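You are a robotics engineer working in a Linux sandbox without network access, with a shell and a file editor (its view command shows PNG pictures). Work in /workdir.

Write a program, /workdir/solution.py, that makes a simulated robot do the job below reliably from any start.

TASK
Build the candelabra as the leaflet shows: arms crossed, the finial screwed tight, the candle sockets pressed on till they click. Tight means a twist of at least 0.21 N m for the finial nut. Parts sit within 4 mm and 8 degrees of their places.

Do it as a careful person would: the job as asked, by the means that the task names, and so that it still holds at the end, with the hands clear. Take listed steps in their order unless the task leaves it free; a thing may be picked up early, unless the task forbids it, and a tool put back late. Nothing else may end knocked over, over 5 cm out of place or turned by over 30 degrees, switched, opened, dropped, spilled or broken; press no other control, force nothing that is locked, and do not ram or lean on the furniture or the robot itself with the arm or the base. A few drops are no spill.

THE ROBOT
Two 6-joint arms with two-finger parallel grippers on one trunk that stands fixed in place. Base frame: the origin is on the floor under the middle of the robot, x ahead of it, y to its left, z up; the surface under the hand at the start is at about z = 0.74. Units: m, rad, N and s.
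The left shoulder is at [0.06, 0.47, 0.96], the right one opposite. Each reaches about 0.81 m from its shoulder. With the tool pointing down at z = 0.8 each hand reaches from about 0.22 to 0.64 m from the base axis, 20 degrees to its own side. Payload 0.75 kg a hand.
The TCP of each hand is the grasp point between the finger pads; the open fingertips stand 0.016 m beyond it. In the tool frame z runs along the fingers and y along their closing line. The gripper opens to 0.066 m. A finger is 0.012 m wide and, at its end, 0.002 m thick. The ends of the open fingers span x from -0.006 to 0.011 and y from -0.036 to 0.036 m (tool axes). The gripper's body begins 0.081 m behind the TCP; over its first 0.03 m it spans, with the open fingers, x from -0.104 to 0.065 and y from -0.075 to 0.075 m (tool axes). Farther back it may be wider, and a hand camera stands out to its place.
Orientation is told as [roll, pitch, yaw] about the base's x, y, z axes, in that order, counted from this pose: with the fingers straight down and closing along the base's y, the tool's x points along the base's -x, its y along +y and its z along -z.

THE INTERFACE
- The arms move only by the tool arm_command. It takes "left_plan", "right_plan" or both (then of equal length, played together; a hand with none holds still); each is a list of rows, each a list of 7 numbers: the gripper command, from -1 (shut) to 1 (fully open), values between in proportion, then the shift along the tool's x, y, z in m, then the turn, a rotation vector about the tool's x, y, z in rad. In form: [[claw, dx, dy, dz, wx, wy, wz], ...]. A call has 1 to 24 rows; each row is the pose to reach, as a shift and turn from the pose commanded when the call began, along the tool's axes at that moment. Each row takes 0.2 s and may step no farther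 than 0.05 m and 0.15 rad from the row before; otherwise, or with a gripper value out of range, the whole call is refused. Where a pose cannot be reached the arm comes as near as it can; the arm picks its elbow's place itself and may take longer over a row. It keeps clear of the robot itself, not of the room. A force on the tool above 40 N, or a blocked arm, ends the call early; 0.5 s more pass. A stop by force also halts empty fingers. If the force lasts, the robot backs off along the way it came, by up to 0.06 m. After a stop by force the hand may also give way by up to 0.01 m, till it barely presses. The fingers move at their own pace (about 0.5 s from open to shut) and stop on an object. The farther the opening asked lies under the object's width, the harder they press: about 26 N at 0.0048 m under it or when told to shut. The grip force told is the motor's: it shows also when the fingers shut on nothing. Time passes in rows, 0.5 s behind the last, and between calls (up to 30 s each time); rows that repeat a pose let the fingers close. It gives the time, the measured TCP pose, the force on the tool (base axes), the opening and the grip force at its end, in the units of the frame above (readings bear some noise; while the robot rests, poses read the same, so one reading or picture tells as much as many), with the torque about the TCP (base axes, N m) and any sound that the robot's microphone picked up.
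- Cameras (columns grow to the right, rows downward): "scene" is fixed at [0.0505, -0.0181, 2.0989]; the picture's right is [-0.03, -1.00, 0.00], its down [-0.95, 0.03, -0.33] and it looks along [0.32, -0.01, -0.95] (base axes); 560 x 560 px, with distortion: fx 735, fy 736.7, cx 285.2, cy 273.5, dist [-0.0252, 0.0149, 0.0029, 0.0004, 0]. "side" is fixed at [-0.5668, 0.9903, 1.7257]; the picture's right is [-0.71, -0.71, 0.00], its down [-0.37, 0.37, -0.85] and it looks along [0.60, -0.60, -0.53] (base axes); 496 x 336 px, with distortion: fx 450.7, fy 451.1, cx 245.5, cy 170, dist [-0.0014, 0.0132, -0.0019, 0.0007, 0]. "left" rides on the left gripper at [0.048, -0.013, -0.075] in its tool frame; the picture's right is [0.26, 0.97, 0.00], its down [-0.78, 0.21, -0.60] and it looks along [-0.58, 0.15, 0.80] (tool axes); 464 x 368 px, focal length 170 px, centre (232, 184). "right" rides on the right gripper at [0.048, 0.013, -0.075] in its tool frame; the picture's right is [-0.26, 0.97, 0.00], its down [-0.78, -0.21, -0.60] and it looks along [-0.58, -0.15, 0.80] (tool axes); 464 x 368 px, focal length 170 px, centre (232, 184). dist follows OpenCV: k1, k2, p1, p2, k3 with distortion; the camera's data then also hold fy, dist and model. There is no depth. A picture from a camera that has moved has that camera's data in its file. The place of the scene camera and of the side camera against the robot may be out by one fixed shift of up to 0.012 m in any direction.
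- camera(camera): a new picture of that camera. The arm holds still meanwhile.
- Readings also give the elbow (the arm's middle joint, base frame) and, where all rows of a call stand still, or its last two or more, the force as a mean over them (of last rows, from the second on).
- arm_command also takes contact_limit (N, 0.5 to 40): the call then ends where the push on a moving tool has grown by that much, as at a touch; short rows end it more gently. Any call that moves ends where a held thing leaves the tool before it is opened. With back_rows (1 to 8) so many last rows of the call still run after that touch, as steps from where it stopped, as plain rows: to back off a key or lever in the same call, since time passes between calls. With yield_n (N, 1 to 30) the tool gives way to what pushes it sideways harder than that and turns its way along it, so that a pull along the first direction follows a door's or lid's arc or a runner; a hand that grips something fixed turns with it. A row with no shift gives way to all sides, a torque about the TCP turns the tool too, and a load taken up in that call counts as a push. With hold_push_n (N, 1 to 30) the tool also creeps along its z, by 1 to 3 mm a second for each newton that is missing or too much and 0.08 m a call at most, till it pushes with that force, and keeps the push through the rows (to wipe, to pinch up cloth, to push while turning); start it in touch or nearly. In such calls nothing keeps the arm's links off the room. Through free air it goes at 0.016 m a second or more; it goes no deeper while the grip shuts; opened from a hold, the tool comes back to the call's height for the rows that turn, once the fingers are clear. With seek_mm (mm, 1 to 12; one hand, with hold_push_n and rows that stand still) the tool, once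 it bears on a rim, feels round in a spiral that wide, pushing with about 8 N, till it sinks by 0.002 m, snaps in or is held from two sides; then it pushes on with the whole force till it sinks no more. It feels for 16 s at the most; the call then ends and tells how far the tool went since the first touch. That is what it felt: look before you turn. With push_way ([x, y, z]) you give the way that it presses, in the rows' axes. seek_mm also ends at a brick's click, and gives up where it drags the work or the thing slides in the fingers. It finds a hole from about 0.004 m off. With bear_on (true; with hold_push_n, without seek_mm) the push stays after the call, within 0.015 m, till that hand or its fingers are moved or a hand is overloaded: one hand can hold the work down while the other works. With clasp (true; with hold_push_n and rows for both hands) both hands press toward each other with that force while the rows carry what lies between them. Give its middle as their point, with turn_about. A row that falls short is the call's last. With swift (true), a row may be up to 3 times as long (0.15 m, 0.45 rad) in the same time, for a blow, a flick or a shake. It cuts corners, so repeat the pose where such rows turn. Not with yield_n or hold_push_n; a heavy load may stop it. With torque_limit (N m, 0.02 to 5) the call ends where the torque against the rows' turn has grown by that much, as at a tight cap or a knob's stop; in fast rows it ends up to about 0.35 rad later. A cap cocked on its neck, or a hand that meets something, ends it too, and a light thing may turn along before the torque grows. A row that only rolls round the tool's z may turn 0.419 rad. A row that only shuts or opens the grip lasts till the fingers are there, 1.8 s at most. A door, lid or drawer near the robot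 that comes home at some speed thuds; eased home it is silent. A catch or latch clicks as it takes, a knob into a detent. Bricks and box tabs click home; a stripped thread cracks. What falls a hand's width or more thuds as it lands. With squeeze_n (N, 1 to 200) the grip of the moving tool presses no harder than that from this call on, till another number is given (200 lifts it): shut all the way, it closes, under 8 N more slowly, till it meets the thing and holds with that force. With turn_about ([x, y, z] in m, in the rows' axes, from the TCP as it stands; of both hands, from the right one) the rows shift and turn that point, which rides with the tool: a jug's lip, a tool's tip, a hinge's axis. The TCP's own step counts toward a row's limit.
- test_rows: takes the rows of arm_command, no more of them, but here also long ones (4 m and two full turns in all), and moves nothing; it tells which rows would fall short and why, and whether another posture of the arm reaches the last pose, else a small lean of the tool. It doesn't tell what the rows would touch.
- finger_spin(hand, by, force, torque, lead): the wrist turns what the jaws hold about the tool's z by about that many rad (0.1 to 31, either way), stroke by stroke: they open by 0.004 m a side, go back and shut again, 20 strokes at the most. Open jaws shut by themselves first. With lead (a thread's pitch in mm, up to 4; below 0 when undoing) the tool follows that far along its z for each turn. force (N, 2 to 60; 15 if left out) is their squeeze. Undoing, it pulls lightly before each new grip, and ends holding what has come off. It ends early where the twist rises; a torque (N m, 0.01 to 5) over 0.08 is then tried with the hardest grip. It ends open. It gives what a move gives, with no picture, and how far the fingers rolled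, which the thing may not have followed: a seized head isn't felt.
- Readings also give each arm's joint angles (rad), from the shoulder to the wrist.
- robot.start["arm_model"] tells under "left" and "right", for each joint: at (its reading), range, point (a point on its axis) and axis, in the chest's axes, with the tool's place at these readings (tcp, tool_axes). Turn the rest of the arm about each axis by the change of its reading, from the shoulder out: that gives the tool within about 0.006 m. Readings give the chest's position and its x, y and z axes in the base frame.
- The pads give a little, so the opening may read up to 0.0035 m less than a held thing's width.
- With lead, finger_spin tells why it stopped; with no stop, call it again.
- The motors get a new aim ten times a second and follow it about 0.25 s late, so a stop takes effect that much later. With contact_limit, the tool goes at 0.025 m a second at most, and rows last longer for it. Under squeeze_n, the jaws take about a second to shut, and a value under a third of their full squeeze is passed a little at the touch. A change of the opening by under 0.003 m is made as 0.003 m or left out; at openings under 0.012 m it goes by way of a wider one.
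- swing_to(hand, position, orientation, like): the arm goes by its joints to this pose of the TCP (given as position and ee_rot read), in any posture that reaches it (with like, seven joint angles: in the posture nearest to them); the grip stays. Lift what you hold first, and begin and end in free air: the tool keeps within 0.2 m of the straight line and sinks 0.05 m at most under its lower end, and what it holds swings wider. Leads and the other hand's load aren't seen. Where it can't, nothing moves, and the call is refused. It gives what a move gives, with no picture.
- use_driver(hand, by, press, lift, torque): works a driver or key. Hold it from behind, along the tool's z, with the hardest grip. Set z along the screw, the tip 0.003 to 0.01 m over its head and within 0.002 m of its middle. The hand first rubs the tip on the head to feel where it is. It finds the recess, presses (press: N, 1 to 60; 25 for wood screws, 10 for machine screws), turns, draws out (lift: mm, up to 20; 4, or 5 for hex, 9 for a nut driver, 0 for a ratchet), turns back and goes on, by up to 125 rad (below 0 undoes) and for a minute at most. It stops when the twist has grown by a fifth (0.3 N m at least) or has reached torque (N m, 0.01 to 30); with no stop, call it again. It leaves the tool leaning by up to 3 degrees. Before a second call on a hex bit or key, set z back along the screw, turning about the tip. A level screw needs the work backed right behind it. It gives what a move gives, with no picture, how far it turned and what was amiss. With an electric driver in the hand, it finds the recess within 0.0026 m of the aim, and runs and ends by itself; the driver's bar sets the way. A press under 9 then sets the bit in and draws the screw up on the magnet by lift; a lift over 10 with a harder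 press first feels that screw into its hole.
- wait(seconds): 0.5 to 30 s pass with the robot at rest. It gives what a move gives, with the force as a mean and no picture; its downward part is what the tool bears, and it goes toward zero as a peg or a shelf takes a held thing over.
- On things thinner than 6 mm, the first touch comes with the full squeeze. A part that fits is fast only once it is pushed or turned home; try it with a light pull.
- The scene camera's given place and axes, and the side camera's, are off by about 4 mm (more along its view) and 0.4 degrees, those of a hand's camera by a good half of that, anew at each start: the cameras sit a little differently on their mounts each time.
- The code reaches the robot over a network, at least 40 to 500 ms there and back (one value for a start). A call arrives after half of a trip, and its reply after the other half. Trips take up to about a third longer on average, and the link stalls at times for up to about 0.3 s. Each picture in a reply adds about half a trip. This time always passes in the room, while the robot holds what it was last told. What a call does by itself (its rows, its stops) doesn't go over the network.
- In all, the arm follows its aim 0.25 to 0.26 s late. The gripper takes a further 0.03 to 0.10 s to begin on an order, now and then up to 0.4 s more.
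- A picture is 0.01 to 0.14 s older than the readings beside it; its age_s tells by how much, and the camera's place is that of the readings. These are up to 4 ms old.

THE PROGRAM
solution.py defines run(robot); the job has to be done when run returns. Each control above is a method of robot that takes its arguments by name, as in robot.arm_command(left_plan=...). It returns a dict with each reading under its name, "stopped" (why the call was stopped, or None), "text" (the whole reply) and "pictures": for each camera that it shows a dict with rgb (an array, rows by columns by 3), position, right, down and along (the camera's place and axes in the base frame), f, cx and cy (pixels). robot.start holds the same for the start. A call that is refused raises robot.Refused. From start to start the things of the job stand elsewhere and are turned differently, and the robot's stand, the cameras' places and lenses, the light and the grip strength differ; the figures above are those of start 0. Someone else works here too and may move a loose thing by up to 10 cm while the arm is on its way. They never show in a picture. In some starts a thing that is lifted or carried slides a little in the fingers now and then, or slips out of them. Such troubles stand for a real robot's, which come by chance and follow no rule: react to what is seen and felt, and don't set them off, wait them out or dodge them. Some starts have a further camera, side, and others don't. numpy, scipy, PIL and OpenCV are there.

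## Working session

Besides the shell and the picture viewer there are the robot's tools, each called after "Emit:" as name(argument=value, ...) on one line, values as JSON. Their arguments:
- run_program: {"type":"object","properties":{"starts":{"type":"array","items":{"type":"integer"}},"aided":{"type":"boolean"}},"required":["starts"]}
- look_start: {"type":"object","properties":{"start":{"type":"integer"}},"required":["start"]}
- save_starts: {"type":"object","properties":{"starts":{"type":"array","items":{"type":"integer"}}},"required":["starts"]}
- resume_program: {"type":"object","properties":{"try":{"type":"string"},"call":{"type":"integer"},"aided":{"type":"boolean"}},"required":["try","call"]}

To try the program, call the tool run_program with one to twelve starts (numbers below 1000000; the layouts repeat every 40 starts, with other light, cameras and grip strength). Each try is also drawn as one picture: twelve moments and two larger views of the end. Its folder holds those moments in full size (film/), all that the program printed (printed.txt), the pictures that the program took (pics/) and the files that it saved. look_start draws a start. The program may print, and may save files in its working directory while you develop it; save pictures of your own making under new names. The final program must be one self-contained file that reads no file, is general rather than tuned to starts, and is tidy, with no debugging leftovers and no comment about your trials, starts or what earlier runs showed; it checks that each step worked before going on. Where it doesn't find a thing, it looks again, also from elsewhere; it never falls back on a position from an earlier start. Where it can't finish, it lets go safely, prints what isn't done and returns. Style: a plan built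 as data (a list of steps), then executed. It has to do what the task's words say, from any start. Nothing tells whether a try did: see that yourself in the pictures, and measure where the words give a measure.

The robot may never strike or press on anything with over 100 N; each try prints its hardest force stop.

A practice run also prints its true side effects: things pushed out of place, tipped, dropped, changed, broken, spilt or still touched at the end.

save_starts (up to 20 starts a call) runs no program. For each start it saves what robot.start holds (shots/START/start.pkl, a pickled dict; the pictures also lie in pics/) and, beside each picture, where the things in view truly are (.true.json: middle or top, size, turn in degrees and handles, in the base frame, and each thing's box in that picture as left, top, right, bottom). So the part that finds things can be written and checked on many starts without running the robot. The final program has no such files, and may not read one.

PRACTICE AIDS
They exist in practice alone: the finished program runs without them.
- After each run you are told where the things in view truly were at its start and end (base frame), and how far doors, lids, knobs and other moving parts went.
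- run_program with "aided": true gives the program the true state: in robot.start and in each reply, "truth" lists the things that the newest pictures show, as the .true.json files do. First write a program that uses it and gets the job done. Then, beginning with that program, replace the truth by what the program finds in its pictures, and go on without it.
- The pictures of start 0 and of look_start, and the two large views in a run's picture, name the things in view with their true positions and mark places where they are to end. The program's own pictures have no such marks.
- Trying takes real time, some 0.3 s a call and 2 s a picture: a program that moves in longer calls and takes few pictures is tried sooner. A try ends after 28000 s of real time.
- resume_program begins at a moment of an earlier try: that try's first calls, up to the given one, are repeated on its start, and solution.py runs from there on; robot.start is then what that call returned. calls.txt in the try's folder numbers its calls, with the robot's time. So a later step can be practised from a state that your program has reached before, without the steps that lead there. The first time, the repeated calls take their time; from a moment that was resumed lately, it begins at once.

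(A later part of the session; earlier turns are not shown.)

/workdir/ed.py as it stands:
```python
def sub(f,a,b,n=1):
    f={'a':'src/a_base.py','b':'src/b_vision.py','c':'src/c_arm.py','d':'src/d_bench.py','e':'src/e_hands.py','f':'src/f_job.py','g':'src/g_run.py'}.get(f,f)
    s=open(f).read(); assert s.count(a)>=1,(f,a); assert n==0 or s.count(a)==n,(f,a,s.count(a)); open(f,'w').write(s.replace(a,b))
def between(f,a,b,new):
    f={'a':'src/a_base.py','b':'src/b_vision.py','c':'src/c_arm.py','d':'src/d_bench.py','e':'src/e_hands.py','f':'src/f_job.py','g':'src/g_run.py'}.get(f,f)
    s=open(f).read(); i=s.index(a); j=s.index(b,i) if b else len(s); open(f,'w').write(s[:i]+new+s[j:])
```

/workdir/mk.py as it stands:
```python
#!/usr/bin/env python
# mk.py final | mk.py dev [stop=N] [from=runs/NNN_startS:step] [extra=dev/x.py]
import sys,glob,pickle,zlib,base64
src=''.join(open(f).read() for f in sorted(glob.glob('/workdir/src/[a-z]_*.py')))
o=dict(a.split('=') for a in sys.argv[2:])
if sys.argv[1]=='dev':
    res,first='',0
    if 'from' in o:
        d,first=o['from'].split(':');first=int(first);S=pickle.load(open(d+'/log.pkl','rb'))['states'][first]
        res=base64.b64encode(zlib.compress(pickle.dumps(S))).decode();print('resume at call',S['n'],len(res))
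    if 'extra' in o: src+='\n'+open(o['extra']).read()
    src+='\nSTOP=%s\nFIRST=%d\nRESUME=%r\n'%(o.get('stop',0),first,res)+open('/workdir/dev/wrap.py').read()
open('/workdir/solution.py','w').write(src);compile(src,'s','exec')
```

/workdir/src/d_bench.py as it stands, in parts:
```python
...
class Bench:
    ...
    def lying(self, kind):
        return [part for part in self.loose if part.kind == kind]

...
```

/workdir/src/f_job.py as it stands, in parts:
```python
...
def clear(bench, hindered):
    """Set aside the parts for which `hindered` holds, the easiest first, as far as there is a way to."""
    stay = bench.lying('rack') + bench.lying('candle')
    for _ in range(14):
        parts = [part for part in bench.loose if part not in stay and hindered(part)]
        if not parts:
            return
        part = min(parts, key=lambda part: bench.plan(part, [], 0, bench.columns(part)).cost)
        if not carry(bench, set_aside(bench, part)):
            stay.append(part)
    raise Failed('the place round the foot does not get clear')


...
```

```bash
cd /workdir; cat src/d_bench.py
```

```text
# ---------------------------------------------------------------- the table and the ways over it

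KIT = ['rack', 'arm', 'arm', 'purple bead', 'purple bead', 'pink bead', 'finial', 'spacer'] + ['ring', 'socket'] * 4
AREA = (0.12, -0.72), (0.84, 0.62)
HEADINGS = np.radians(np.arange(-180, 180, 10))
OPENINGS = 0.026, 0.036, 0.046, 0.056, 0.066
LOOK = 0.05  # how far above its goal the hand stops for a picture
SWUNG = 0.3  # a part that has turned farther than this in the fingers has to be taken anew

# Poses for the left hand (x, y, z, heading, direction and amount of a tilt); the right hand mirrors them.
SURVEY = [(0.36, 0.27, 1.0, -0.6, 0, 0), (0.40, 0.34, 0.97, -2.3, 0, 0), (0.44, 0.2, 0.97, -2.2, -0.6, 0.35),
          (0.34, 0.30, 0.97, -1.6, 1.2, 0.4), (0.36, 0.02, 0.97, -1.1, 0, 0), (0.27, 0.2, 0.97, -0.5, 2.6, 0.3),
          (0.54, 0.22, 0.97, -0.4, 0, 0), (0.33, 0.12, 0.97, 0.2, 2.4, 0.35), (0.42, 0.15, 0.97, 1.0, 0, 0),
          (0.36, 0.22, 0.97, 0.9, -2.1, 0.4)]

# A planned move: `arm` takes `part`, seen as having the axes `axes`, so that it is `held`, and brings it to `goal`.
Move = collections.namedtuple('Move', 'cost part arm axes held goal', defaults=[None] * 4)

# A part's place on the candelabra: it has to find its way in at the height `mouth` over `base`, and ends at `rest`.
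Place = collections.namedtuple('Place', 'base rest mouth')


def missing(kinds, parts):
    """The entries of `kinds` for which there is no part."""
    return list((collections.Counter(kinds) - collections.Counter(part.kind for part in parts)).elements())


def likenesses(part):
    """The poses in which the part looks as it does now."""
    turns = HEADINGS if abs(part.R[2, 2]) > 0.9 and 'period' not in part.shape else (0, np.pi)
    return [part.moved(part.p, part.R @ rz(angle)) for angle in turns]


def side_holds(part):
    """The ways to take hold of a part across its axis, as (cost, the part in the tool's frame)."""
    (_, height, reach), top = part.shape['grip'], part.shape['body'][0][2]
    leans = part.shape.get('leans', (0, 0.15, 0.3, 0.45, 0.6, 0.7, 0.78, 0.85))
    if not part.upright:
        leans = np.outer((0.73, 0.6, 0.9, 0.4, 1.25, np.pi / 2, 1.9, 2.2, 2.4), (1, -1)).ravel()
    for lean, twist in itertools.product(leans, (-0.5, -0.25, 0, 0.25, 0.5) if part.kind == 'arm' else (0,)):
        R = attitude(twist, lean)
        p = height * UP - reach * R[:, 2]
        tips = p[2] + finger_points(0, 1, [0.016]) @ R[2]
        if part.inverted:
            p[2] -= max(tips.max() + 0.002 - top, 0)
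        else:
            p[2] += max(0.002 + 0.002 * (abs(lean) > 0.65) - tips.min(), 0)
            p[0] -= 0.001 * np.sign(R[0, 2]) * (not part.upright)
        yield 0.3 * (part.kind == 'arm' and abs(twist) < 0.4), part.moved(-R.T @ p, R.T)


def end_holds(part):
    """The ways to take hold of a part on its side by its two ends."""
    for line, lean in itertools.product((part.R[:, 2], -part.R[:, 2]), (0, 0.3, 0.6)):
        R = attitude(bearing(line) - np.pi / 2, lean)
        R = turn(np.cross(R[:, 1], line)) @ R
        p = part.middle - (0.014 if part.kind == 'arm' else 0.009) * R[:, 2]
        yield 1.0, part.moved(R.T @ (part.p - p), R.T @ part.R)


def holds(part):
    if abs(part.R[2, 2]) > 0.5 or part.kind == 'candle':
        return side_holds(part)
    return end_holds(part) if part.kind == 'arm' else itertools.chain(side_holds(part), end_holds(part))


def rough_grips(part, leans, opening):
    """Tool poses with the fingers round a part anywhere along its length and from any side."""
    along = {'arm': 0.05 * part.R[:, 0], 'candle': 0.03 * part.R[:, 2]}.get(part.kind, 0)
    for k, heading, lean in itertools.product((0, -1, 1) if np.any(along) else (0,), HEADINGS, leans):
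        (x, y, z), R = part.middle + k * along, attitude(heading, lean)
        p = np.r_[[x, y] - 0.009 * R[:2, 2], max(z - 0.011, TABLE + 0.003 + 0.006 * abs(lean)) - 0.016 * R[2, 2]]
        if fits_round(part, (p, R), opening - 0.004):
            yield p, R


def fits_round(part, pose, opening):
    """Whether the open hand at this pose keeps clear of the part that it is to take."""
    return gaps(pose[0] + hand_points(round(opening, 3)) @ pose[1].T, cylinders(part)).min() > 0.002


def pinch(held):
    """How wide a held part is between the fingers, and its point between their pads."""
    if abs(held.R[1, 2]) > 0.9:
        return held.shape['body'][0][2], held.middle
    return held.shape['grip'][0], held.at(0, held.shape['grip'][1])


def tool_pose(part, held):
    """The tool pose that has the held part where `part` is."""
    R = part.R @ held.R.T
    return part.p - R @ held.p, R


def opening_for(held):
    return 0.064 if abs(held.R[1, 2]) > 0.9 else min(pinch(held)[0] + 0.016, 0.064)


def over(p):
    """The place over a tool place from which the hand looks at it and comes down, clear of the robot's beam."""
    return p + LOOK * UP + [np.clip(0.225 - p[0], 0, 0.025), 0, 0]


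def strain(q):
    """How near the joints are to their ends."""
    return (np.maximum(1 - np.minimum(q - LOWEST, HIGHEST - q) / 0.35, 0) ** 2).sum() + 0.15 * q[3] ** 2


def gaps(points, columns):
    """How far each point is from the nearest of these cylinders."""
    low, high = points.min(axis=0) - 0.07, points.max(axis=0) + 0.07
    x, y, radius, _, top = columns.T
    near = (x + radius > low[0]) & (x - radius < high[0]) & (y + radius > low[1]) & (y - radius < high[1])
    x, y, radius, bottom, top = columns[near & (top > low[2])].T[:, :, None]
    beyond = np.maximum(points[:, 2] - top, np.where(bottom > TABLE + 0.08, bottom - points[:, 2], -1))
    return outside(np.hypot(points[:, 0] - x, points[:, 1] - y) - radius, beyond).min(axis=0, initial=0.07)


def pierced(p, R, columns):
    """How far the gripper's body is from the axes of the thin cylinders, which may pass between its points."""
    x, y, _, bottom, top = columns[(columns[:, 2] < 0.012) & (columns[:, 4] > p[2])].T[:, :, None]
    poles = np.stack(np.broadcast_arrays(x, y, np.maximum(top - np.arange(0, 0.14, 0.02), bottom)), axis=-1)
    local = ((poles.reshape(-1, 3) - p) @ R)[:, None]
    return np.maximum(BODY[..., 0] - local, local - BODY[..., 1]).max(axis=2).min(initial=0.07)


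def grounded(columns):
    """The cylinders with the room under them, which a hand from above cannot get at."""
    return np.minimum(columns, [np.inf, np.inf, np.inf, TABLE, np.inf])


def room_for(part, columns):
    """The least gap on the table between a part and these cylinders."""
    return min(gaps(np.array([(x, y, TABLE)]), columns)[0] - radius for x, y, radius, _, _ in cylinders(part))


def outside(beside, above):
    return np.where(np.minimum(beside, above) > 0, np.hypot(beside, above), np.maximum(beside, above))


class Bench:
    """What is known of the table: the loose parts, the candelabra so far and whatever else is in the way."""

    def __init__(self, robot):
        self.robot, self.overhead = robot, Overhead(robot)
        self.arms = [Arm(robot, 'left'), Arm(robot, 'right')]
        self.loose, self.built = [], []
        self.clutter = [(np.zeros((1, 1)), TABLE + 0.19)]  # (map of the distance to it, its height)
        self.ground = self.mat = None
        self.bare = np.ones((1, 1))  # the distance to what else stood on the table at the survey
        self.backdrop = 0  # the tones of the scene camera's picture without the parts
        self.reserved = np.zeros((0, 5))  # cylinders where nothing may be put down
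        self.due = None  # (kind, yaw, Place) of the part that is being put in its place

    @property
    def foot(self):
        return self.built[0]

    def placed(self, kind):
        return [part for part in self.built if part.kind == kind]

    def lying(self, kind):
        return [part for part in self.loose if part.kind == kind]

    def others(self, *parts):
        return [part for part in self.loose + self.built if part not in parts]

    def columns(self, *parts):
        return grounded(cylinders(*self.others(*parts)))

    def look_round(self):
        """Pictures of the table from both hands."""
        views = []
        for arm in self.arms:
            for x, y, z, heading, way, tilt in SURVEY:
                R = turn(tilt * level(way * arm.side - np.pi / 2)) @ attitude(heading * arm.side)
                poses = (arm.inverse(np.array([x, y * arm.side, z + rise]), R) for rise in (0, 0.04, 0.08, 0.12))
                q = next((q for q in poses if not self.built or self.clearance(arm, q, WIDEST, self.columns()) > 0.02), None)
                if q is not None:
                    arm.opening = WIDEST
                    self.travel(arm, q, margin=0.02 * bool(self.built))
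                    views.append(arm.look())
        return views

    def survey(self):
        """Find the parts from above, then calibrate the arms and their cameras on them."""
        self.park()
        for eye in (*self.arms, self.overhead):
            eye.error = 0 * eye.error
        scene = self.overhead.look()
        parts = detect([scene], ['foot'] + KIT)
        views = self.look_round()
        for view in views:
            align(view, parts)
        for reach in (6, 3):
            sights = sightings(scene, parts, 2.5) + [s for view in views for s in sightings(view, parts, reach)]
            misses = calibrate([*self.arms, self.overhead], [scene, *views], sights)
        for arm in self.arms:
            arm.read(arm.reply)
            if sum(view.eye is arm and miss < 1 for (view, *_), miss in zip(sights, misses)) < 12:
                raise Failed(f'the {arm.name} camera saw too little to be calibrated')
        self.park()
        scene = self.overhead.look()
        found = detect([scene], ['foot'] + KIT)
        found += detect(views, missing(['foot'] + KIT, found), found)
        if 'foot' in missing(['foot'], found):
            raise Failed('the foot is not to be seen')
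        self.built = [part for part in found if part.kind == 'foot']
        self.loose = [part for part in found if part.kind == 'rack' or part.kind != 'foot' and part.score > 0.5]
        self.built.append(Part('rod', self.foot.p))
        self.find_candles(scene)
        self.mat = Map(views, *AREA).layer(0.005)[..., MAT] > 0.5
        self.map_clutter(scene)
        self.search(scene)
        if not self.missing():
            self.backdrop, self.bare = scene.without(self.others()), self.ground

    def scan(self):
        """Look at the whole table afresh: keep the parts that are where they were, and search for the others.
        Tells whether the part that was due has turned out to sit in its place."""
        self.park()
        scene = self.overhead.look()
        if not self.find_foot([scene]) and not self.find_foot(self.look_round()):
            raise Failed('the foot is not to be seen')
        scene.free[scene.covered(self.built) > 0] = 0
        self.loose = [part for part in self.loose if not self.gone(part, scene)]
        if not self.lying('rack'):
            self.loose += detect([scene], ['rack'], self.others())
        self.find_candles(scene)
        self.map_clutter(scene)
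        seated = self.due and self.due[0] in self.missing() and self.find_due(*self.due)
        self.due = None
        self.search(scene)
        return seated

    def gone(self, part, scene):
        """Whether the scene camera sees the part's place without the part."""
        twin, others = part.moved(part.p), self.others(part)
        if len(edges([part], scene, others)[0]) < 0.4 * len(part.outline(scene)[0]):
            return False
        return fit([twin], [scene], sliding(twin, 0.002), others) < 0.45 or apart(twin.p, part.p) > 0.006

    def freedom(self, shift):
        """The freedom of the candelabra on the table; its turn shows only once it has an arm."""
        return shifts(shift, shift) + [turning(UP, 11 * shift)] * bool(self.placed('arm'))

    def find_foot(self, views):
        """Find the candelabra near where it was, or else wherever the views show its foot."""
        rated, angles = [], (0, 0.2, -0.2, 0.4, -0.4) if self.placed('arm') else (0,)
        for foot, twist in itertools.product((self.foot, *detect(views, ['foot'])), map(rz, angles)):
            twins = [part.moved(foot.p + twist @ (part.p - self.foot.p), twist @ part.R) for part in self.built]
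            rated.append((fit(twins, views, self.freedom(0.006)), twins))
            if rated[-1][0] > 0.6:
                break
        support, twins = max(rated, key=lambda entry: entry[0])
        for part, twin in zip(self.built, twins) if support > 0.4 else ():
            part.p, part.R = twin.p, twin.R
        return support > 0.4

    def find_candles(self, scene):
        for rack, x in itertools.product(self.lying('rack'), CANDLE_HOLES):
            candle = Part('candle', rack.at(x, 0.006))
            tones = min(scene.share(*zone) for zone in candle.zones(60))
            if self.unaccounted(candle) and agreement(candle, [scene], self.built) * tones > 0.5:
                self.loose.append(candle)

    def find_due(self, kind, yaw, place):
        """Whether a part that left the hand over its place sits there. One that sticks higher up counts as loose."""
        parts = [Part(kind, place.base.at(0, z), rz(yaw)) for z in np.arange(place.rest, place.mouth + 0.003, 0.003)]
        views, others = self.look_at(parts[0].middle, cylinders(parts[-1])[:, 4].max() - 0.015), self.others()
        for part in parts:
            fit([part], views, sliding(part, 0.002) + [np.r_[0.0015 * UP, 0, 0, 0]], others)
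        part = max(parts, key=lambda part: agreement(part, views, others))
        if not views or agreement(part, views, others) * np.mean([view.tint(part) for view in views]) < 0.55:
            return False
        seated = part.p[2] < place.base.p[2] + place.rest + 0.005
        (self.built if seated else self.loose).append(part)
        return seated

    def missing(self):
        return missing(KIT[1:] + ['candle'] * 4, self.others())

    def guesses(self, scene):
        """Likely places for the missing parts, as (part, backdrop): as seen from above, from the hands, then on the foot."""
        for look, backdrop in ((lambda: [scene], self.backdrop), (self.look_round, 0)):
            views, others = look(), self.others()
            chart = Map(views, *WITHIN_REACH, backdrop)
            known = self.others(*self.lying('rack')) if np.ndim(backdrop) else others
            rated = [(score * (0.3 + fit([part], views, sliding(part, 0.002), others)), part)
                     for kind in sorted(set(self.missing())) for lying in {False, 'fallen' in KINDS[kind]}
                     for score, part in candidates(chart, kind, known, 12, lying)
                     if score > 0.1 and (np.ndim(backdrop) or self.lookup(self.bare, part.middle) > 0)]
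            yield from ((part, backdrop) for _, part in sorted(rated, key=lambda entry: -entry[0])[:8])
        for heading, kind in itertools.product(HEADINGS[::6], sorted(set(self.missing()))):
            yield resting(kind, self.foot.p + 0.055 * level(heading), rz(heading + np.pi / 2)), 0

    def search(self, scene):
        """Find the parts that are not accounted for, however they lie: a hand goes and looks at each likely place.
        A doubtful find counts only if there is no better one."""
        finds, guesses = [], self.guesses(scene)

        def accept(least):
            for support, part in sorted(finds, key=lambda entry: -entry[0]):
                if support > least and self.unaccounted(part):
                    self.loose.append(part)
                    self.map_clutter(scene)

        while self.missing() and (guess := next(guesses, None)):
            if self.unaccounted(guess[0]):
                finds.append(self.examine(*guess))
                accept(0.6)
        accept(0.4)

    def examine(self, guess, backdrop):
        """Look closely at a likely place for a part; gives what is there as (support, part). Unless the backdrop
        tells what stood there before, the part has to lie free."""
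        views, others = self.look_at(guess.middle, cylinders(guess)[:, 4].max()), self.others()
        if not views:
            return 0, guess
        places = [part for score, part in candidates(map_round(views, guess.middle), guess.kind, others, 2, not guess.upright)
                  if score > 0.1 and 0.006 < apart(part.middle, guess.middle) < 0.05]
        support, part = max((identify(views, place, others) for place in (guess, *places)), key=lambda entry: entry[0])
        if not np.ndim(backdrop):
            support *= ramp(max(view.mat_round(part, others, backdrop) for view in views), -0.1, 0.75)
        return support - 0.15 * (len(views) == 1), part

    def unaccounted(self, part):
        """Whether a part of this kind is missing, and no known part is in this one's place."""
        own = max(0.016, 0.75 * part.shape['grip'][0])
        return part.kind in self.missing() and all(
            np.linalg.norm(part.middle - other.middle) > (own if other.kind == part.kind else 0.016)
            for other in self.others(*self.lying('rack')))

    def lookouts(self, point, top, headings):
        """The postures in which a hand sees a point along one of these headings, as (cost, arm, joint angles)."""
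        others = self.others()
        for arm, rise, heading, lean in itertools.product(self.arms, (0.045, 0.07, 0.1, 0.14), headings, (0, 0.3, 0.6)):
            q = arm.joints(np.r_[(point - (0.025 + lean * 0.1) * level(heading))[:2], top + rise], attitude(heading, lean))
            if q is not None:
                hidden = not unhidden(point[None], arm.camera(q)[0], [o for o in others if apart(o.p, point) > 0.02])[0]
                yield 30 * rise + 0.5 * lean + strain(q) + 2 * hidden, arm, q

    def look_at(self, point, top):
        """Pictures of a point from three sides, taken with the fingers well above the height `top`, and only from
        where the hand can rise freely."""
        views, columns = [], self.columns()
        for side in np.split(HEADINGS, 3):
            for _, arm, q in sorted(self.lookouts(point, top, side[2:-2]), key=lambda option: option[0]):
                if all(self.clearance(arm, q - SHOULDER_JOINT * lift, WIDEST, columns) > 0.016
                       for lift in np.arange(0, 0.6, 0.05)):
                    arm.opening = WIDEST
                    self.travel(arm, q)
                    views.append(arm.look())
                    break
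        return views

    def map_clutter(self, scene):
        """What is neither mat nor a part counts as low along its edge and as tall farther in."""
        chart = Map([scene], *AREA)
        above = chart.layer(0.005)
        mat = np.where(above[..., MAT] + above[..., SOLID] > 0.9, above[..., MAT] > 0.5, self.mat)
        for part in self.others():
            mat |= chart.covered(part, 0.012 + 0.4 * (cylinders(part)[:, 4].max() - TABLE) * (part in self.loose))
        self.mat = mat = cv2.morphologyEx(np.uint8(mat), cv2.MORPH_OPEN, np.ones((7, 7))) > 0
        rows, columns = np.flatnonzero(mat.sum(axis=1) > 100), np.flatnonzero(mat.sum(axis=0) > 40)
        table = np.zeros(mat.shape, bool)
        table[rows[0]:, :columns[-1]] = True

        def distance(free):
            return cv2.distanceTransform(np.uint8(free), cv2.DIST_L2, 5) * Map.CELL

        depth = distance(table & ~mat)
        self.clutter = [(distance(depth < 0.005) - 0.005, TABLE + 0.04), (distance(depth < 0.022), TABLE + 0.2)]
        self.ground = np.minimum(distance(table), self.clutter[0][0])

    @staticmethod
    def lookup(field, points):
        cells = np.rint((points[..., :2] - AREA[0]) / Map.CELL).astype(int)
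        cells = np.clip(cells, 0, np.subtract(field.shape, 1))
        return field[cells[..., 0], cells[..., 1]]

    def clearance(self, arm, q, opening, columns, held=None):
        """The least gap between the arm, with what it holds, and everything else."""
        elbow, p, R = arm.chain(q + arm.error[:6])
        hand = hand_points(round(opening, 3))
        points = p + hand @ R.T
        gap = (points[hand[:, 2] < -0.04, 2] - TABLE).min()
        if held is not None:
            points = np.vstack([points, p + (held.p + surface(held.kind) @ held.R.T) @ R.T])
        forearm = np.linspace(p - HAND * R[:, 2], elbow, 8)
        for cloud, radius in ((points, 0), (forearm, 0.04)):
            beam = outside(cloud[:, 0] - 0.181, abs(cloud[:, 2] - 0.805) - 0.031)
            fields = [outside(self.lookup(field, cloud), cloud[:, 2] - top) for field, top in self.clutter]
            gap = min(gap, np.min([beam, gaps(cloud, columns), *fields]) - radius)
        plinth = outside(abs(points - arm.shoulder)[:, :2].max(axis=1) - 0.108, points[:, 2] - arm.shoulder[2])
        return min(gap, plinth.min(), pierced(p, R, columns))

    @staticmethod
    def ascent(arm, q, room):
        """The way straight up from these joint angles until the shoulder alone can lift the hand, as (gap, path)."""
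        (p, R), path, options, least = arm.pose(q), [q], [], min(room(q) - 0.002, 0.012)
        while path[-1] is not None and len(path) < 9:
            options.append((min(room(path[-1] - SHOULDER_JOINT * lift) for lift in np.arange(0.04, 0.6, 0.04)), path))
            if options[-1][0] > least:
                break
            path = path + [arm.joints(p + 0.025 * len(path) * UP, R, 0.05)]
        return max(options, key=lambda option: option[0])

    def travel(self, arm, goal, margin=0.02):
        """Take the arm to these joint angles, over whatever is in the way. The other arm goes to rest first."""
        if goal is None:
            raise Failed(f'the {arm.name} arm does not reach the place')
        if goal is not arm.rest:
            self.park(arm)
        room = functools.partial(self.clearance, arm, opening=max(arm.opening, arm.width), columns=self.columns(),
                                 held=arm.held)
        (_, up), (landing, down) = self.ascent(arm, arm.q, room), self.ascent(arm, goal, room)
        ends, routes = [(q, arm.pose(q)[0]) for q in (up[-1], down[-1])], []
        for height in np.arange(min(p[2] for _, p in ends), 1.26, 0.03):
            a, b = (q - SHOULDER_JOINT * min(max(height - p[2], 0) / apart(p, arm.shoulder), 0.9) for q, p in ends)
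            routes.append((min(map(room, np.linspace(a, b, 2 * arm.rows_between(a, b) + 4))), a, b))
            if routes[-1][0] >= margin:
                break
        gap, a, b = max(routes, key=lambda route: route[0])
        if gap < min(margin, 0.004) or landing < min(room(goal) - 0.004, 0):
            arm.balks.append(goal)
            raise Failed(f'there is no free way for the {arm.name} arm')
        way = [*up, a, b, *down[::-1]]
        corners = [q for before, q in zip(way, way[1:]) if abs(q - before).max() > 0.001] or [goal]
        last = [arm.q, *corners][-2]
        arm.follow(corners[:-1] + [goal + (last - goal) * 0.3 / arm.rows_between(last, goal), goal])
        if abs(arm.q - arm.aim - arm.lag.mean(axis=0)).max() > 0.03:
            arm.reset(arm.aim)

    def park(self, *busy):
        for arm in self.arms:
            if arm not in busy and arm.aim is not arm.rest:
                self.travel(arm, arm.rest)
                arm.reset(arm.rest)

    def best_pose(self, arm, poses, opening, columns, rise, spent=0.0, limit=np.inf):
        """Of these tool poses, the one with the most room and the least strain and lean, as (cost, index)."""
        rated, best = [], (limit, None)
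        for index, (p, R) in enumerate(poses):
            q = arm.joints(p, R)
            above = None if q is None else arm.joints(p + rise * UP, R)
            if above is not None:
                balks = sum(abs(q - balk).max() < 0.4 for balk in arm.balks)
                rated.append((spent + max(strain(q), strain(above)) + 1.5 * (1 + R[2, 2]) + balks, index, q))
        for cost, index, q in sorted(rated, key=lambda entry: entry[0]):
            if cost >= best[0]:
                break
            gap = self.clearance(arm, q, opening, columns)
            if gap > 0.003 and cost + 3 * (1 - min(gap / 0.02, 1)) ** 2 < best[0]:
                best = cost + 3 * (1 - min(gap / 0.02, 1)) ** 2, index
        return best

    def best_hand(self, poses, opening, columns, rise):
        """The arm that takes one of these tool poses best, and the index of that pose."""
        (_, index), arm = min(((self.best_pose(arm, poses, opening, columns, rise), arm) for arm in self.arms),
                              key=lambda option: option[0][0])
        return arm, index

    def plan(self, part, goals, rise, columns):
        """The best Move that takes the part to one of the poses `goals` from `rise` above it; with no goals, the best
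        way to pick it up. Where there is none, the cost is infinite."""
        best, likes = Move(np.inf, part), likenesses(part)
        for arm, (cost, held) in itertools.product(self.arms, holds(part)):
            opening, picks = opening_for(held), [tool_pose(like, held) for like in likes]
            cost, pick = self.best_pose(arm, picks, opening, columns, LOOK, cost, best.cost)
            if pick is None or not fits_round(part, picks[pick], opening):
                continue
            if not goals:
                best = Move(cost, part, arm, likes[pick].R, held)
                continue
            puts = [tool_pose(goal, held) for goal in goals]
            cost, goal = self.best_pose(arm, puts, min(pinch(held)[0] + 0.01, opening), columns, rise, cost, best.cost)
            if goal is not None:
                best = Move(cost, part, arm, likes[pick].R, held, goals[goal])
        return best

    def spots(self, part, axes, near, columns, count):
        """Free places on the mat for the part with one of these axes, the roomiest and best in reach first."""
        grid = np.array(list(itertools.product(np.arange(0.24, 0.66, 0.015), np.arange(-0.5, 0.55, 0.015), [TABLE])))
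        rated = []
        for R in axes:
            model = resting(part.kind, np.zeros(3), R)
            room = np.full(len(grid), 0.035)
            for x, y, radius, _, _ in cylinders(model)[::1 + len(model.shape['body']) // 5]:
                points = grid + [x, y, 0]
                room = np.minimum(room, np.minimum(self.lookup(self.ground, points), gaps(points, columns)) - radius)
            reach = np.hypot(*(grid - near.shoulder).T[:2])
            costs = -60 * room + 20 * np.maximum(abs(reach - 0.42) - 0.08, 0) + np.hypot(*(grid - part.p).T[:2])
            rated += [(cost, resting(part.kind, point, R)) for cost, point in zip(costs[room > 0.012], grid[room > 0.012])]
        chosen = []
        for _, spot in sorted(rated, key=lambda entry: entry[0]):
            if all(apart(spot.p, other.p) > 0.04 or abs(spot.R - other.R).max() > 0.55 for other in chosen):
                chosen.append(spot)
                if len(chosen) == count:
                    break
        return chosen
```

```bash
cd /workdir; cat src/e_hands.py
```

```text
# ---------------------------------------------------------------- taking, carrying and setting down

def standing(kind):
    """The axes with which a part of this kind may be stood on the table."""
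    return [rz(angle) for angle in HEADINGS[:18:2]] if kind == 'arm' else [np.eye(3)]


def halfway(kind):
    """The axes with which a fallen part may be let go: on its side, or so that it rights itself."""
    return [tipped(kind, angle, KINDS[kind].get('rights', np.pi / 2)) for angle in HEADINGS[::3]]


def confirm(bench, view, part):
    """Find a loose part in a hand's picture near the place where it is thought to be, and lying as it is thought to."""
    others = bench.others(part)
    support = fit([part], [view], sliding(part, 0.005), others)
    if support < 0.68:
        rival, seen = identify([view], part, others)
        otherwise = rival > support + 0.12 and abs(seen.R[:, 2] - part.R[:, 2]).max() > 0.3
        least_support, least_tint = (0.45, 0.75) if part.R[2, 2] > 0.99 else (0.33, 0.15)
        if otherwise or support < least_support or view.tint(part) < least_tint:
            bench.loose.remove(part)
            raise Failed(f'the {part.kind} is not where it was')


def gauge(arm, view):
    """Measure how the part lies in the fingers. Where it does not show as expected, it may have slid, and one that is
    tapped on the pins may have swung."""
    (x, y, z), held, rated = arm.R.T, arm.holding(), []
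    pads = arm.R @ (pinch(arm.held)[1] - arm.held.p)
    swings = (0.3, -0.3, 0.6, -0.6, 0.9, -0.9, 1.3, -1.3) if held.kind in ('ring', 'socket') else ()
    for scale, swing in ((1, 0), (3, 0), *itertools.product([3], swings)):
        twist = turn(swing * y)
        part = held.moved(held.p + pads - twist @ pads, twist @ held.R)
        freedom = [np.r_[0.003 * scale * x, 0, 0, 0], np.r_[0.0007 * y, 0, 0, 0], np.r_[0.0015 * scale * z, 0, 0, 0],
                   turning(y, 0.03 * scale ** 1.5, twist @ pads)] + [turning(UP, 0.02)] * (part.kind == 'arm')
        rated.append((fit([part], [view], freedom) - 0.04 * (scale - 1) - 0.08 * bool(swing), part))
        if rated[0][0] > 0.7:
            break
    support, part = max(rated, key=lambda entry: entry[0])
    if support < 0.35:
        raise Failed(f'the {part.kind} does not lie in the fingers as it should')
    arm.held = arm.relative(part)
    if np.linalg.norm(turn_of(part.R @ held.R.T)) > SWUNG:
        raise Failed(f'the {part.kind} has swung in the fingers')


def descend(arm, p, R):
    """Come down to a tool pose in short steps, or until something bears the hand."""
    for place in np.linspace(arm.p, p + 0.012 * UP, 5)[1:]:
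        arm.line(place, R)
        if arm.push > 1.5 * TOUCH:
            return
    arm.settle(place, R, 0.0015)
    arm.line(p, R, 0.006)


def close_on(arm, part):
    arm.grip(0)
    if not -0.005 < arm.width - pinch(arm.relative(part))[0] < 0.004:
        raise Failed(f'the fingers did not close on the {part.kind}')


def pick_up(bench, move):
    arm, part = move.arm, move.part
    arm.opening, part.R = opening_for(move.held), move.axes
    p, R = tool_pose(part, move.held)
    bench.travel(arm, arm.joints(over(p), R, 0.05))
    confirm(bench, arm.look(), part)
    p, R = tool_pose(part, move.held)
    descend(arm, p, R)
    arm.settle(p, R, 0.0012)
    if arm.push > TOUCH:
        arm.line(arm.p + 0.0015 * UP)
    close_on(arm, part)
    arm.held = arm.relative(part)
    arm.held.p[1] -= pinch(arm.held)[1][1]
    bench.loose.remove(part)
    arm.line(over(arm.p), R, 0.015)
    gauge(arm, arm.look())


def let_go(arm, rise):
    """Open the fingers a little and draw them off, upward unless one lies under the part; gives the part as left."""
    part, arm.held = arm.holding(), None
    arm.grip(min(arm.width + 0.011, WIDEST))
    arm.line(arm.p + rise * (UP if abs(arm.R[2, 1]) < 0.3 else -arm.R[:, 2]), step=0.02)
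    return part


def put_down(bench, arm, goal):
    p, R = tool_pose(goal, arm.held)
    bench.travel(arm, arm.joints(p + LOOK * UP, R, 0.1))
    with contextlib.suppress(Failed):
        gauge(arm, arm.look())
    p, R = tool_pose(goal, arm.held)
    if np.linalg.norm(turn_of(R @ arm.R.T)) > 1.5 * SWUNG:
        return put_back(bench, arm)
    descend(arm, p, R)
    left = let_go(arm, LOOK)
    if goal.upright:
        bench.loose.append(goal.moved(np.r_[left.p[:2], goal.p[2]]))
        confirm(bench, arm.look(), bench.loose[-1])
    else:
        arm.line(arm.p + LOOK * UP)
        bench.scan()


def put_back(bench, arm):
    """Put the held part down on the nearest free place."""
    part, columns = arm.holding(), bench.columns()
    axes = standing(part.kind) if part.upright else [rz(angle) @ part.R for angle in HEADINGS[::3]]
    spots = bench.spots(part, axes, arm, np.vstack([columns, bench.reserved]), 24)
    goals = [like for spot in spots for like in likenesses(spot)]
    _, best = bench.best_pose(arm, [tool_pose(goal, arm.held) for goal in goals], arm.width + 0.011, columns, LOOK)
    if best is None:
        raise Failed(f'there is no place to put the {part.kind} down')
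    put_down(bench, arm, goals[best])


def best_spot(bench, part, axes, onward, reserved=()):
    """The best Move to a free place, counting what `onward` says it will cost to go on from there."""
    columns = bench.columns(part)
    best = Move(np.inf, part)
    spots = [bench.spots(part, axes, arm, np.vstack([columns, bench.reserved, *reserved]), 40) for arm in bench.arms]
    if apart(part.p, bench.arms[0].shoulder) > apart(part.p, bench.arms[1].shoulder):
        spots.reverse()
    for tried, spot in enumerate(filter(None, itertools.chain(*itertools.zip_longest(*spots)))):
        if best.cost < (8 if tried > 16 else 1 if part.upright else 3):
            break
        move = bench.plan(part, likenesses(spot), LOOK, columns)
        if move.cost < best.cost:
            best = min(best, move._replace(cost=move.cost + onward(spot)), key=lambda option: option.cost)
    return best


def set_aside(bench, part, onward=None, reserved=()):
    """The best Move that stands a part on a free place from where it can go on; else one that turns it part way."""
    def later(spot):
        return bench.plan(spot, [], 0, np.vstack([bench.columns(part, *bench.built), bench.reserved[:1]])).cost

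    def rising(spot):
        stood = likenesses(resting(part.kind, spot.middle, np.eye(3)))
        return 0 if 'rights' in part.shape else bench.plan(spot, stood, LOOK, bench.columns(part)).cost + 2

    move = best_spot(bench, part, standing(part.kind), onward or later, reserved)
    if move.cost > 8 and not part.upright:
        return min(move, best_spot(bench, part, halfway(part.kind), rising, reserved), key=lambda move: move.cost)
    return move


def neighbours(bench, part):
    """The movable parts round this one, those first that are likeliest to be in a hand's way."""
    return sorted((other for other in bench.loose if other is not part and other.kind != 'rack'),
                  key=lambda other: min(apart(column, part.middle) - column[2] - column[4] / 2
                                        for column in cylinders(other)))


def make_room(bench, part):
    """The Move that takes away a neighbour which keeps the hands from this part."""
    for count in (1, 2, 3, 4):
        cost, group = min(((bench.plan(part, [], 0, bench.columns(part, *group)).cost, group)
                           for group in itertools.combinations(neighbours(bench, part)[:4], count)),
                          key=lambda option: option[0], default=(np.inf, ()))
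        if cost < bench.plan(part, [], 0, bench.columns(part)).cost - 0.5:
            return min((set_aside(bench, neighbour, None, cylinders(part) + [0, 0, 0.12, 0, 0]) for neighbour in group),
                       key=lambda move: move.cost)
    return Move(np.inf, part)


def seize(bench, arm, part, opening):
    """Count a part as held if the fingers have closed on something."""
    if not EMPTY < arm.width < opening - 0.003:
        raise Failed(f'the fingers did not close on the {part.kind}')
    arm.held = arm.relative(part)
    bench.loose.remove(part)


def pull_clear(bench, part):
    """Pinch a part wherever the fingers get round it, and lay it on a free place; tells whether there was a way."""
    for opening in OPENINGS:
        poses = list(rough_grips(part, (0, 0.3, 0.6, 0.8), opening))
        arm, index = bench.best_hand(poses, opening, bench.columns(part), LOOK)
        if index is not None:
            break
    else:
        return False
    (p, R), before, arm.opening = poses[index], part.middle, opening
    bench.travel(arm, arm.joints(over(p), R, 0.05))
    confirm(bench, arm.look(), part)
    descend(arm, p + part.middle - before, R)
    arm.grip(0)
    seize(bench, arm, part, opening)
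    arm.line(over(arm.p), R, 0.015)
    put_back(bench, arm)
    return True


def way_out(bench, arm, part, p, R, opening):
    """The level way back from a tool pose under the candelabra, as (cost, the place where there is free air above)."""
    true, columns = cylinders(*bench.others(part)), bench.columns(part)
    held, gap = part.moved(R.T @ (part.p - p), R.T @ part.R), 0.02
    for place in p - np.outer(np.arange(0, 0.17, 0.012), level(bearing(R[:, 2]))):
        q, above = arm.joints(place, R), arm.joints(place + LOOK * UP, R)
        if q is None or (gap := min(gap, bench.clearance(arm, q, opening, true, held))) < 0.003:
            break
        if above is not None and min(bench.clearance(arm, joints, opening, columns, held) for joints in (q, above)) > 0.014:
            return strain(q) + 3 * (1 - gap / 0.02) ** 2 + sum(abs(above - balk).max() < 0.4 for balk in arm.balks), place
    return np.inf, p


def draw_out(bench, part):
    """Reach in under the candelabra's arms for a part, and lay it on a free place; tells whether there was a way."""
    options = [(*way_out(bench, arm, part, p, R, opening), arm, p, R, opening) for opening in OPENINGS[1:]
               for p, R in rough_grips(part, (0.85, 0.7, -0.55), opening - 0.004) for arm in bench.arms]
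    cost, start, arm, p, R, opening = min(options, key=lambda option: option[0], default=[np.inf] * 6)
    if cost == np.inf:
        return False
    arm.opening = opening
    bench.travel(arm, arm.joints(start + LOOK * UP, R))
    descend(arm, start + 0.003 * UP, R)
    with contextlib.suppress(Failed):
        arm.line(p + 0.002 * UP, R, 0.01)
        arm.settle(p, R, 0.0015)
        arm.grip(0)
        seize(bench, arm, part, opening)
        arm.line(start + 0.006 * UP, R, 0.01)
    arm.line(start + 0.006 * UP, R)
    arm.line(start + LOOK * UP, R, 0.015)
    if not arm.held or arm.width < EMPTY:
        raise Failed(f'the {part.kind} did not come out from under the arms')
    put_back(bench, arm)
    return True


def carry(bench, move):
    """Make a Move on the table, or else something that will make it possible; tells whether there was a way."""
    way = move if move.arm else make_room(bench, move.part)
    if way.arm:
        pick_up(bench, way)
        put_down(bench, way.arm, way.goal)
        return True
    close = [other for other in neighbours(bench, move.part)[:2] if room_for(other, cylinders(move.part)) < 0.04]
    return any(pull(bench, part) for part in (move.part, *close) for pull in (pull_clear, draw_out))


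def take(bench, kind, goals, rise):
    """Get a part of this kind into the hand that can bring it to one of the goals, as (arm, goal). On the way a part
    may have to be stood up, brought nearer or freed of a neighbour."""
    for _ in range(8):
        if not bench.lying(kind):
            raise Failed(f'no {kind} is to be seen')
        direct = sorted((bench.plan(part, goals, rise, bench.columns(part)) if part.upright else Move(np.inf, part)
                         for part in bench.lying(kind)), key=lambda move: (move.cost, not move.part.upright))
        detour = best = direct[0]
        for part in (move.part for move in direct if best.cost > (8 if kind == 'candle' else 4)):
            detour = set_aside(bench, part, lambda spot: bench.plan(spot, goals, rise, bench.columns(part)).cost)
            if detour.arm:
                break
        if best.arm and best.cost <= detour.cost:
            pick_up(bench, best)
            return best.arm, best.goal
        if not carry(bench, detour):
            break
    raise Failed(f'the {kind} cannot be brought to its place')
```

```bash
cd /workdir; cp -r src /tmp/src_ctx13; python - <<'E'
from ed import *
sub('f',"""    stay = bench.lying('rack') + bench.lying('candle')
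    for _ in range(14):
        parts = [part for part in bench.loose if part not in stay and hindered(part)]
""","""    stay = []
    for _ in range(14):
        parts = [part for part in bench.loose if part.kind not in ('rack', 'candle') and part not in stay and hindered(part)]
""")
E
./mk.py dev
```

```text
(no output)
```

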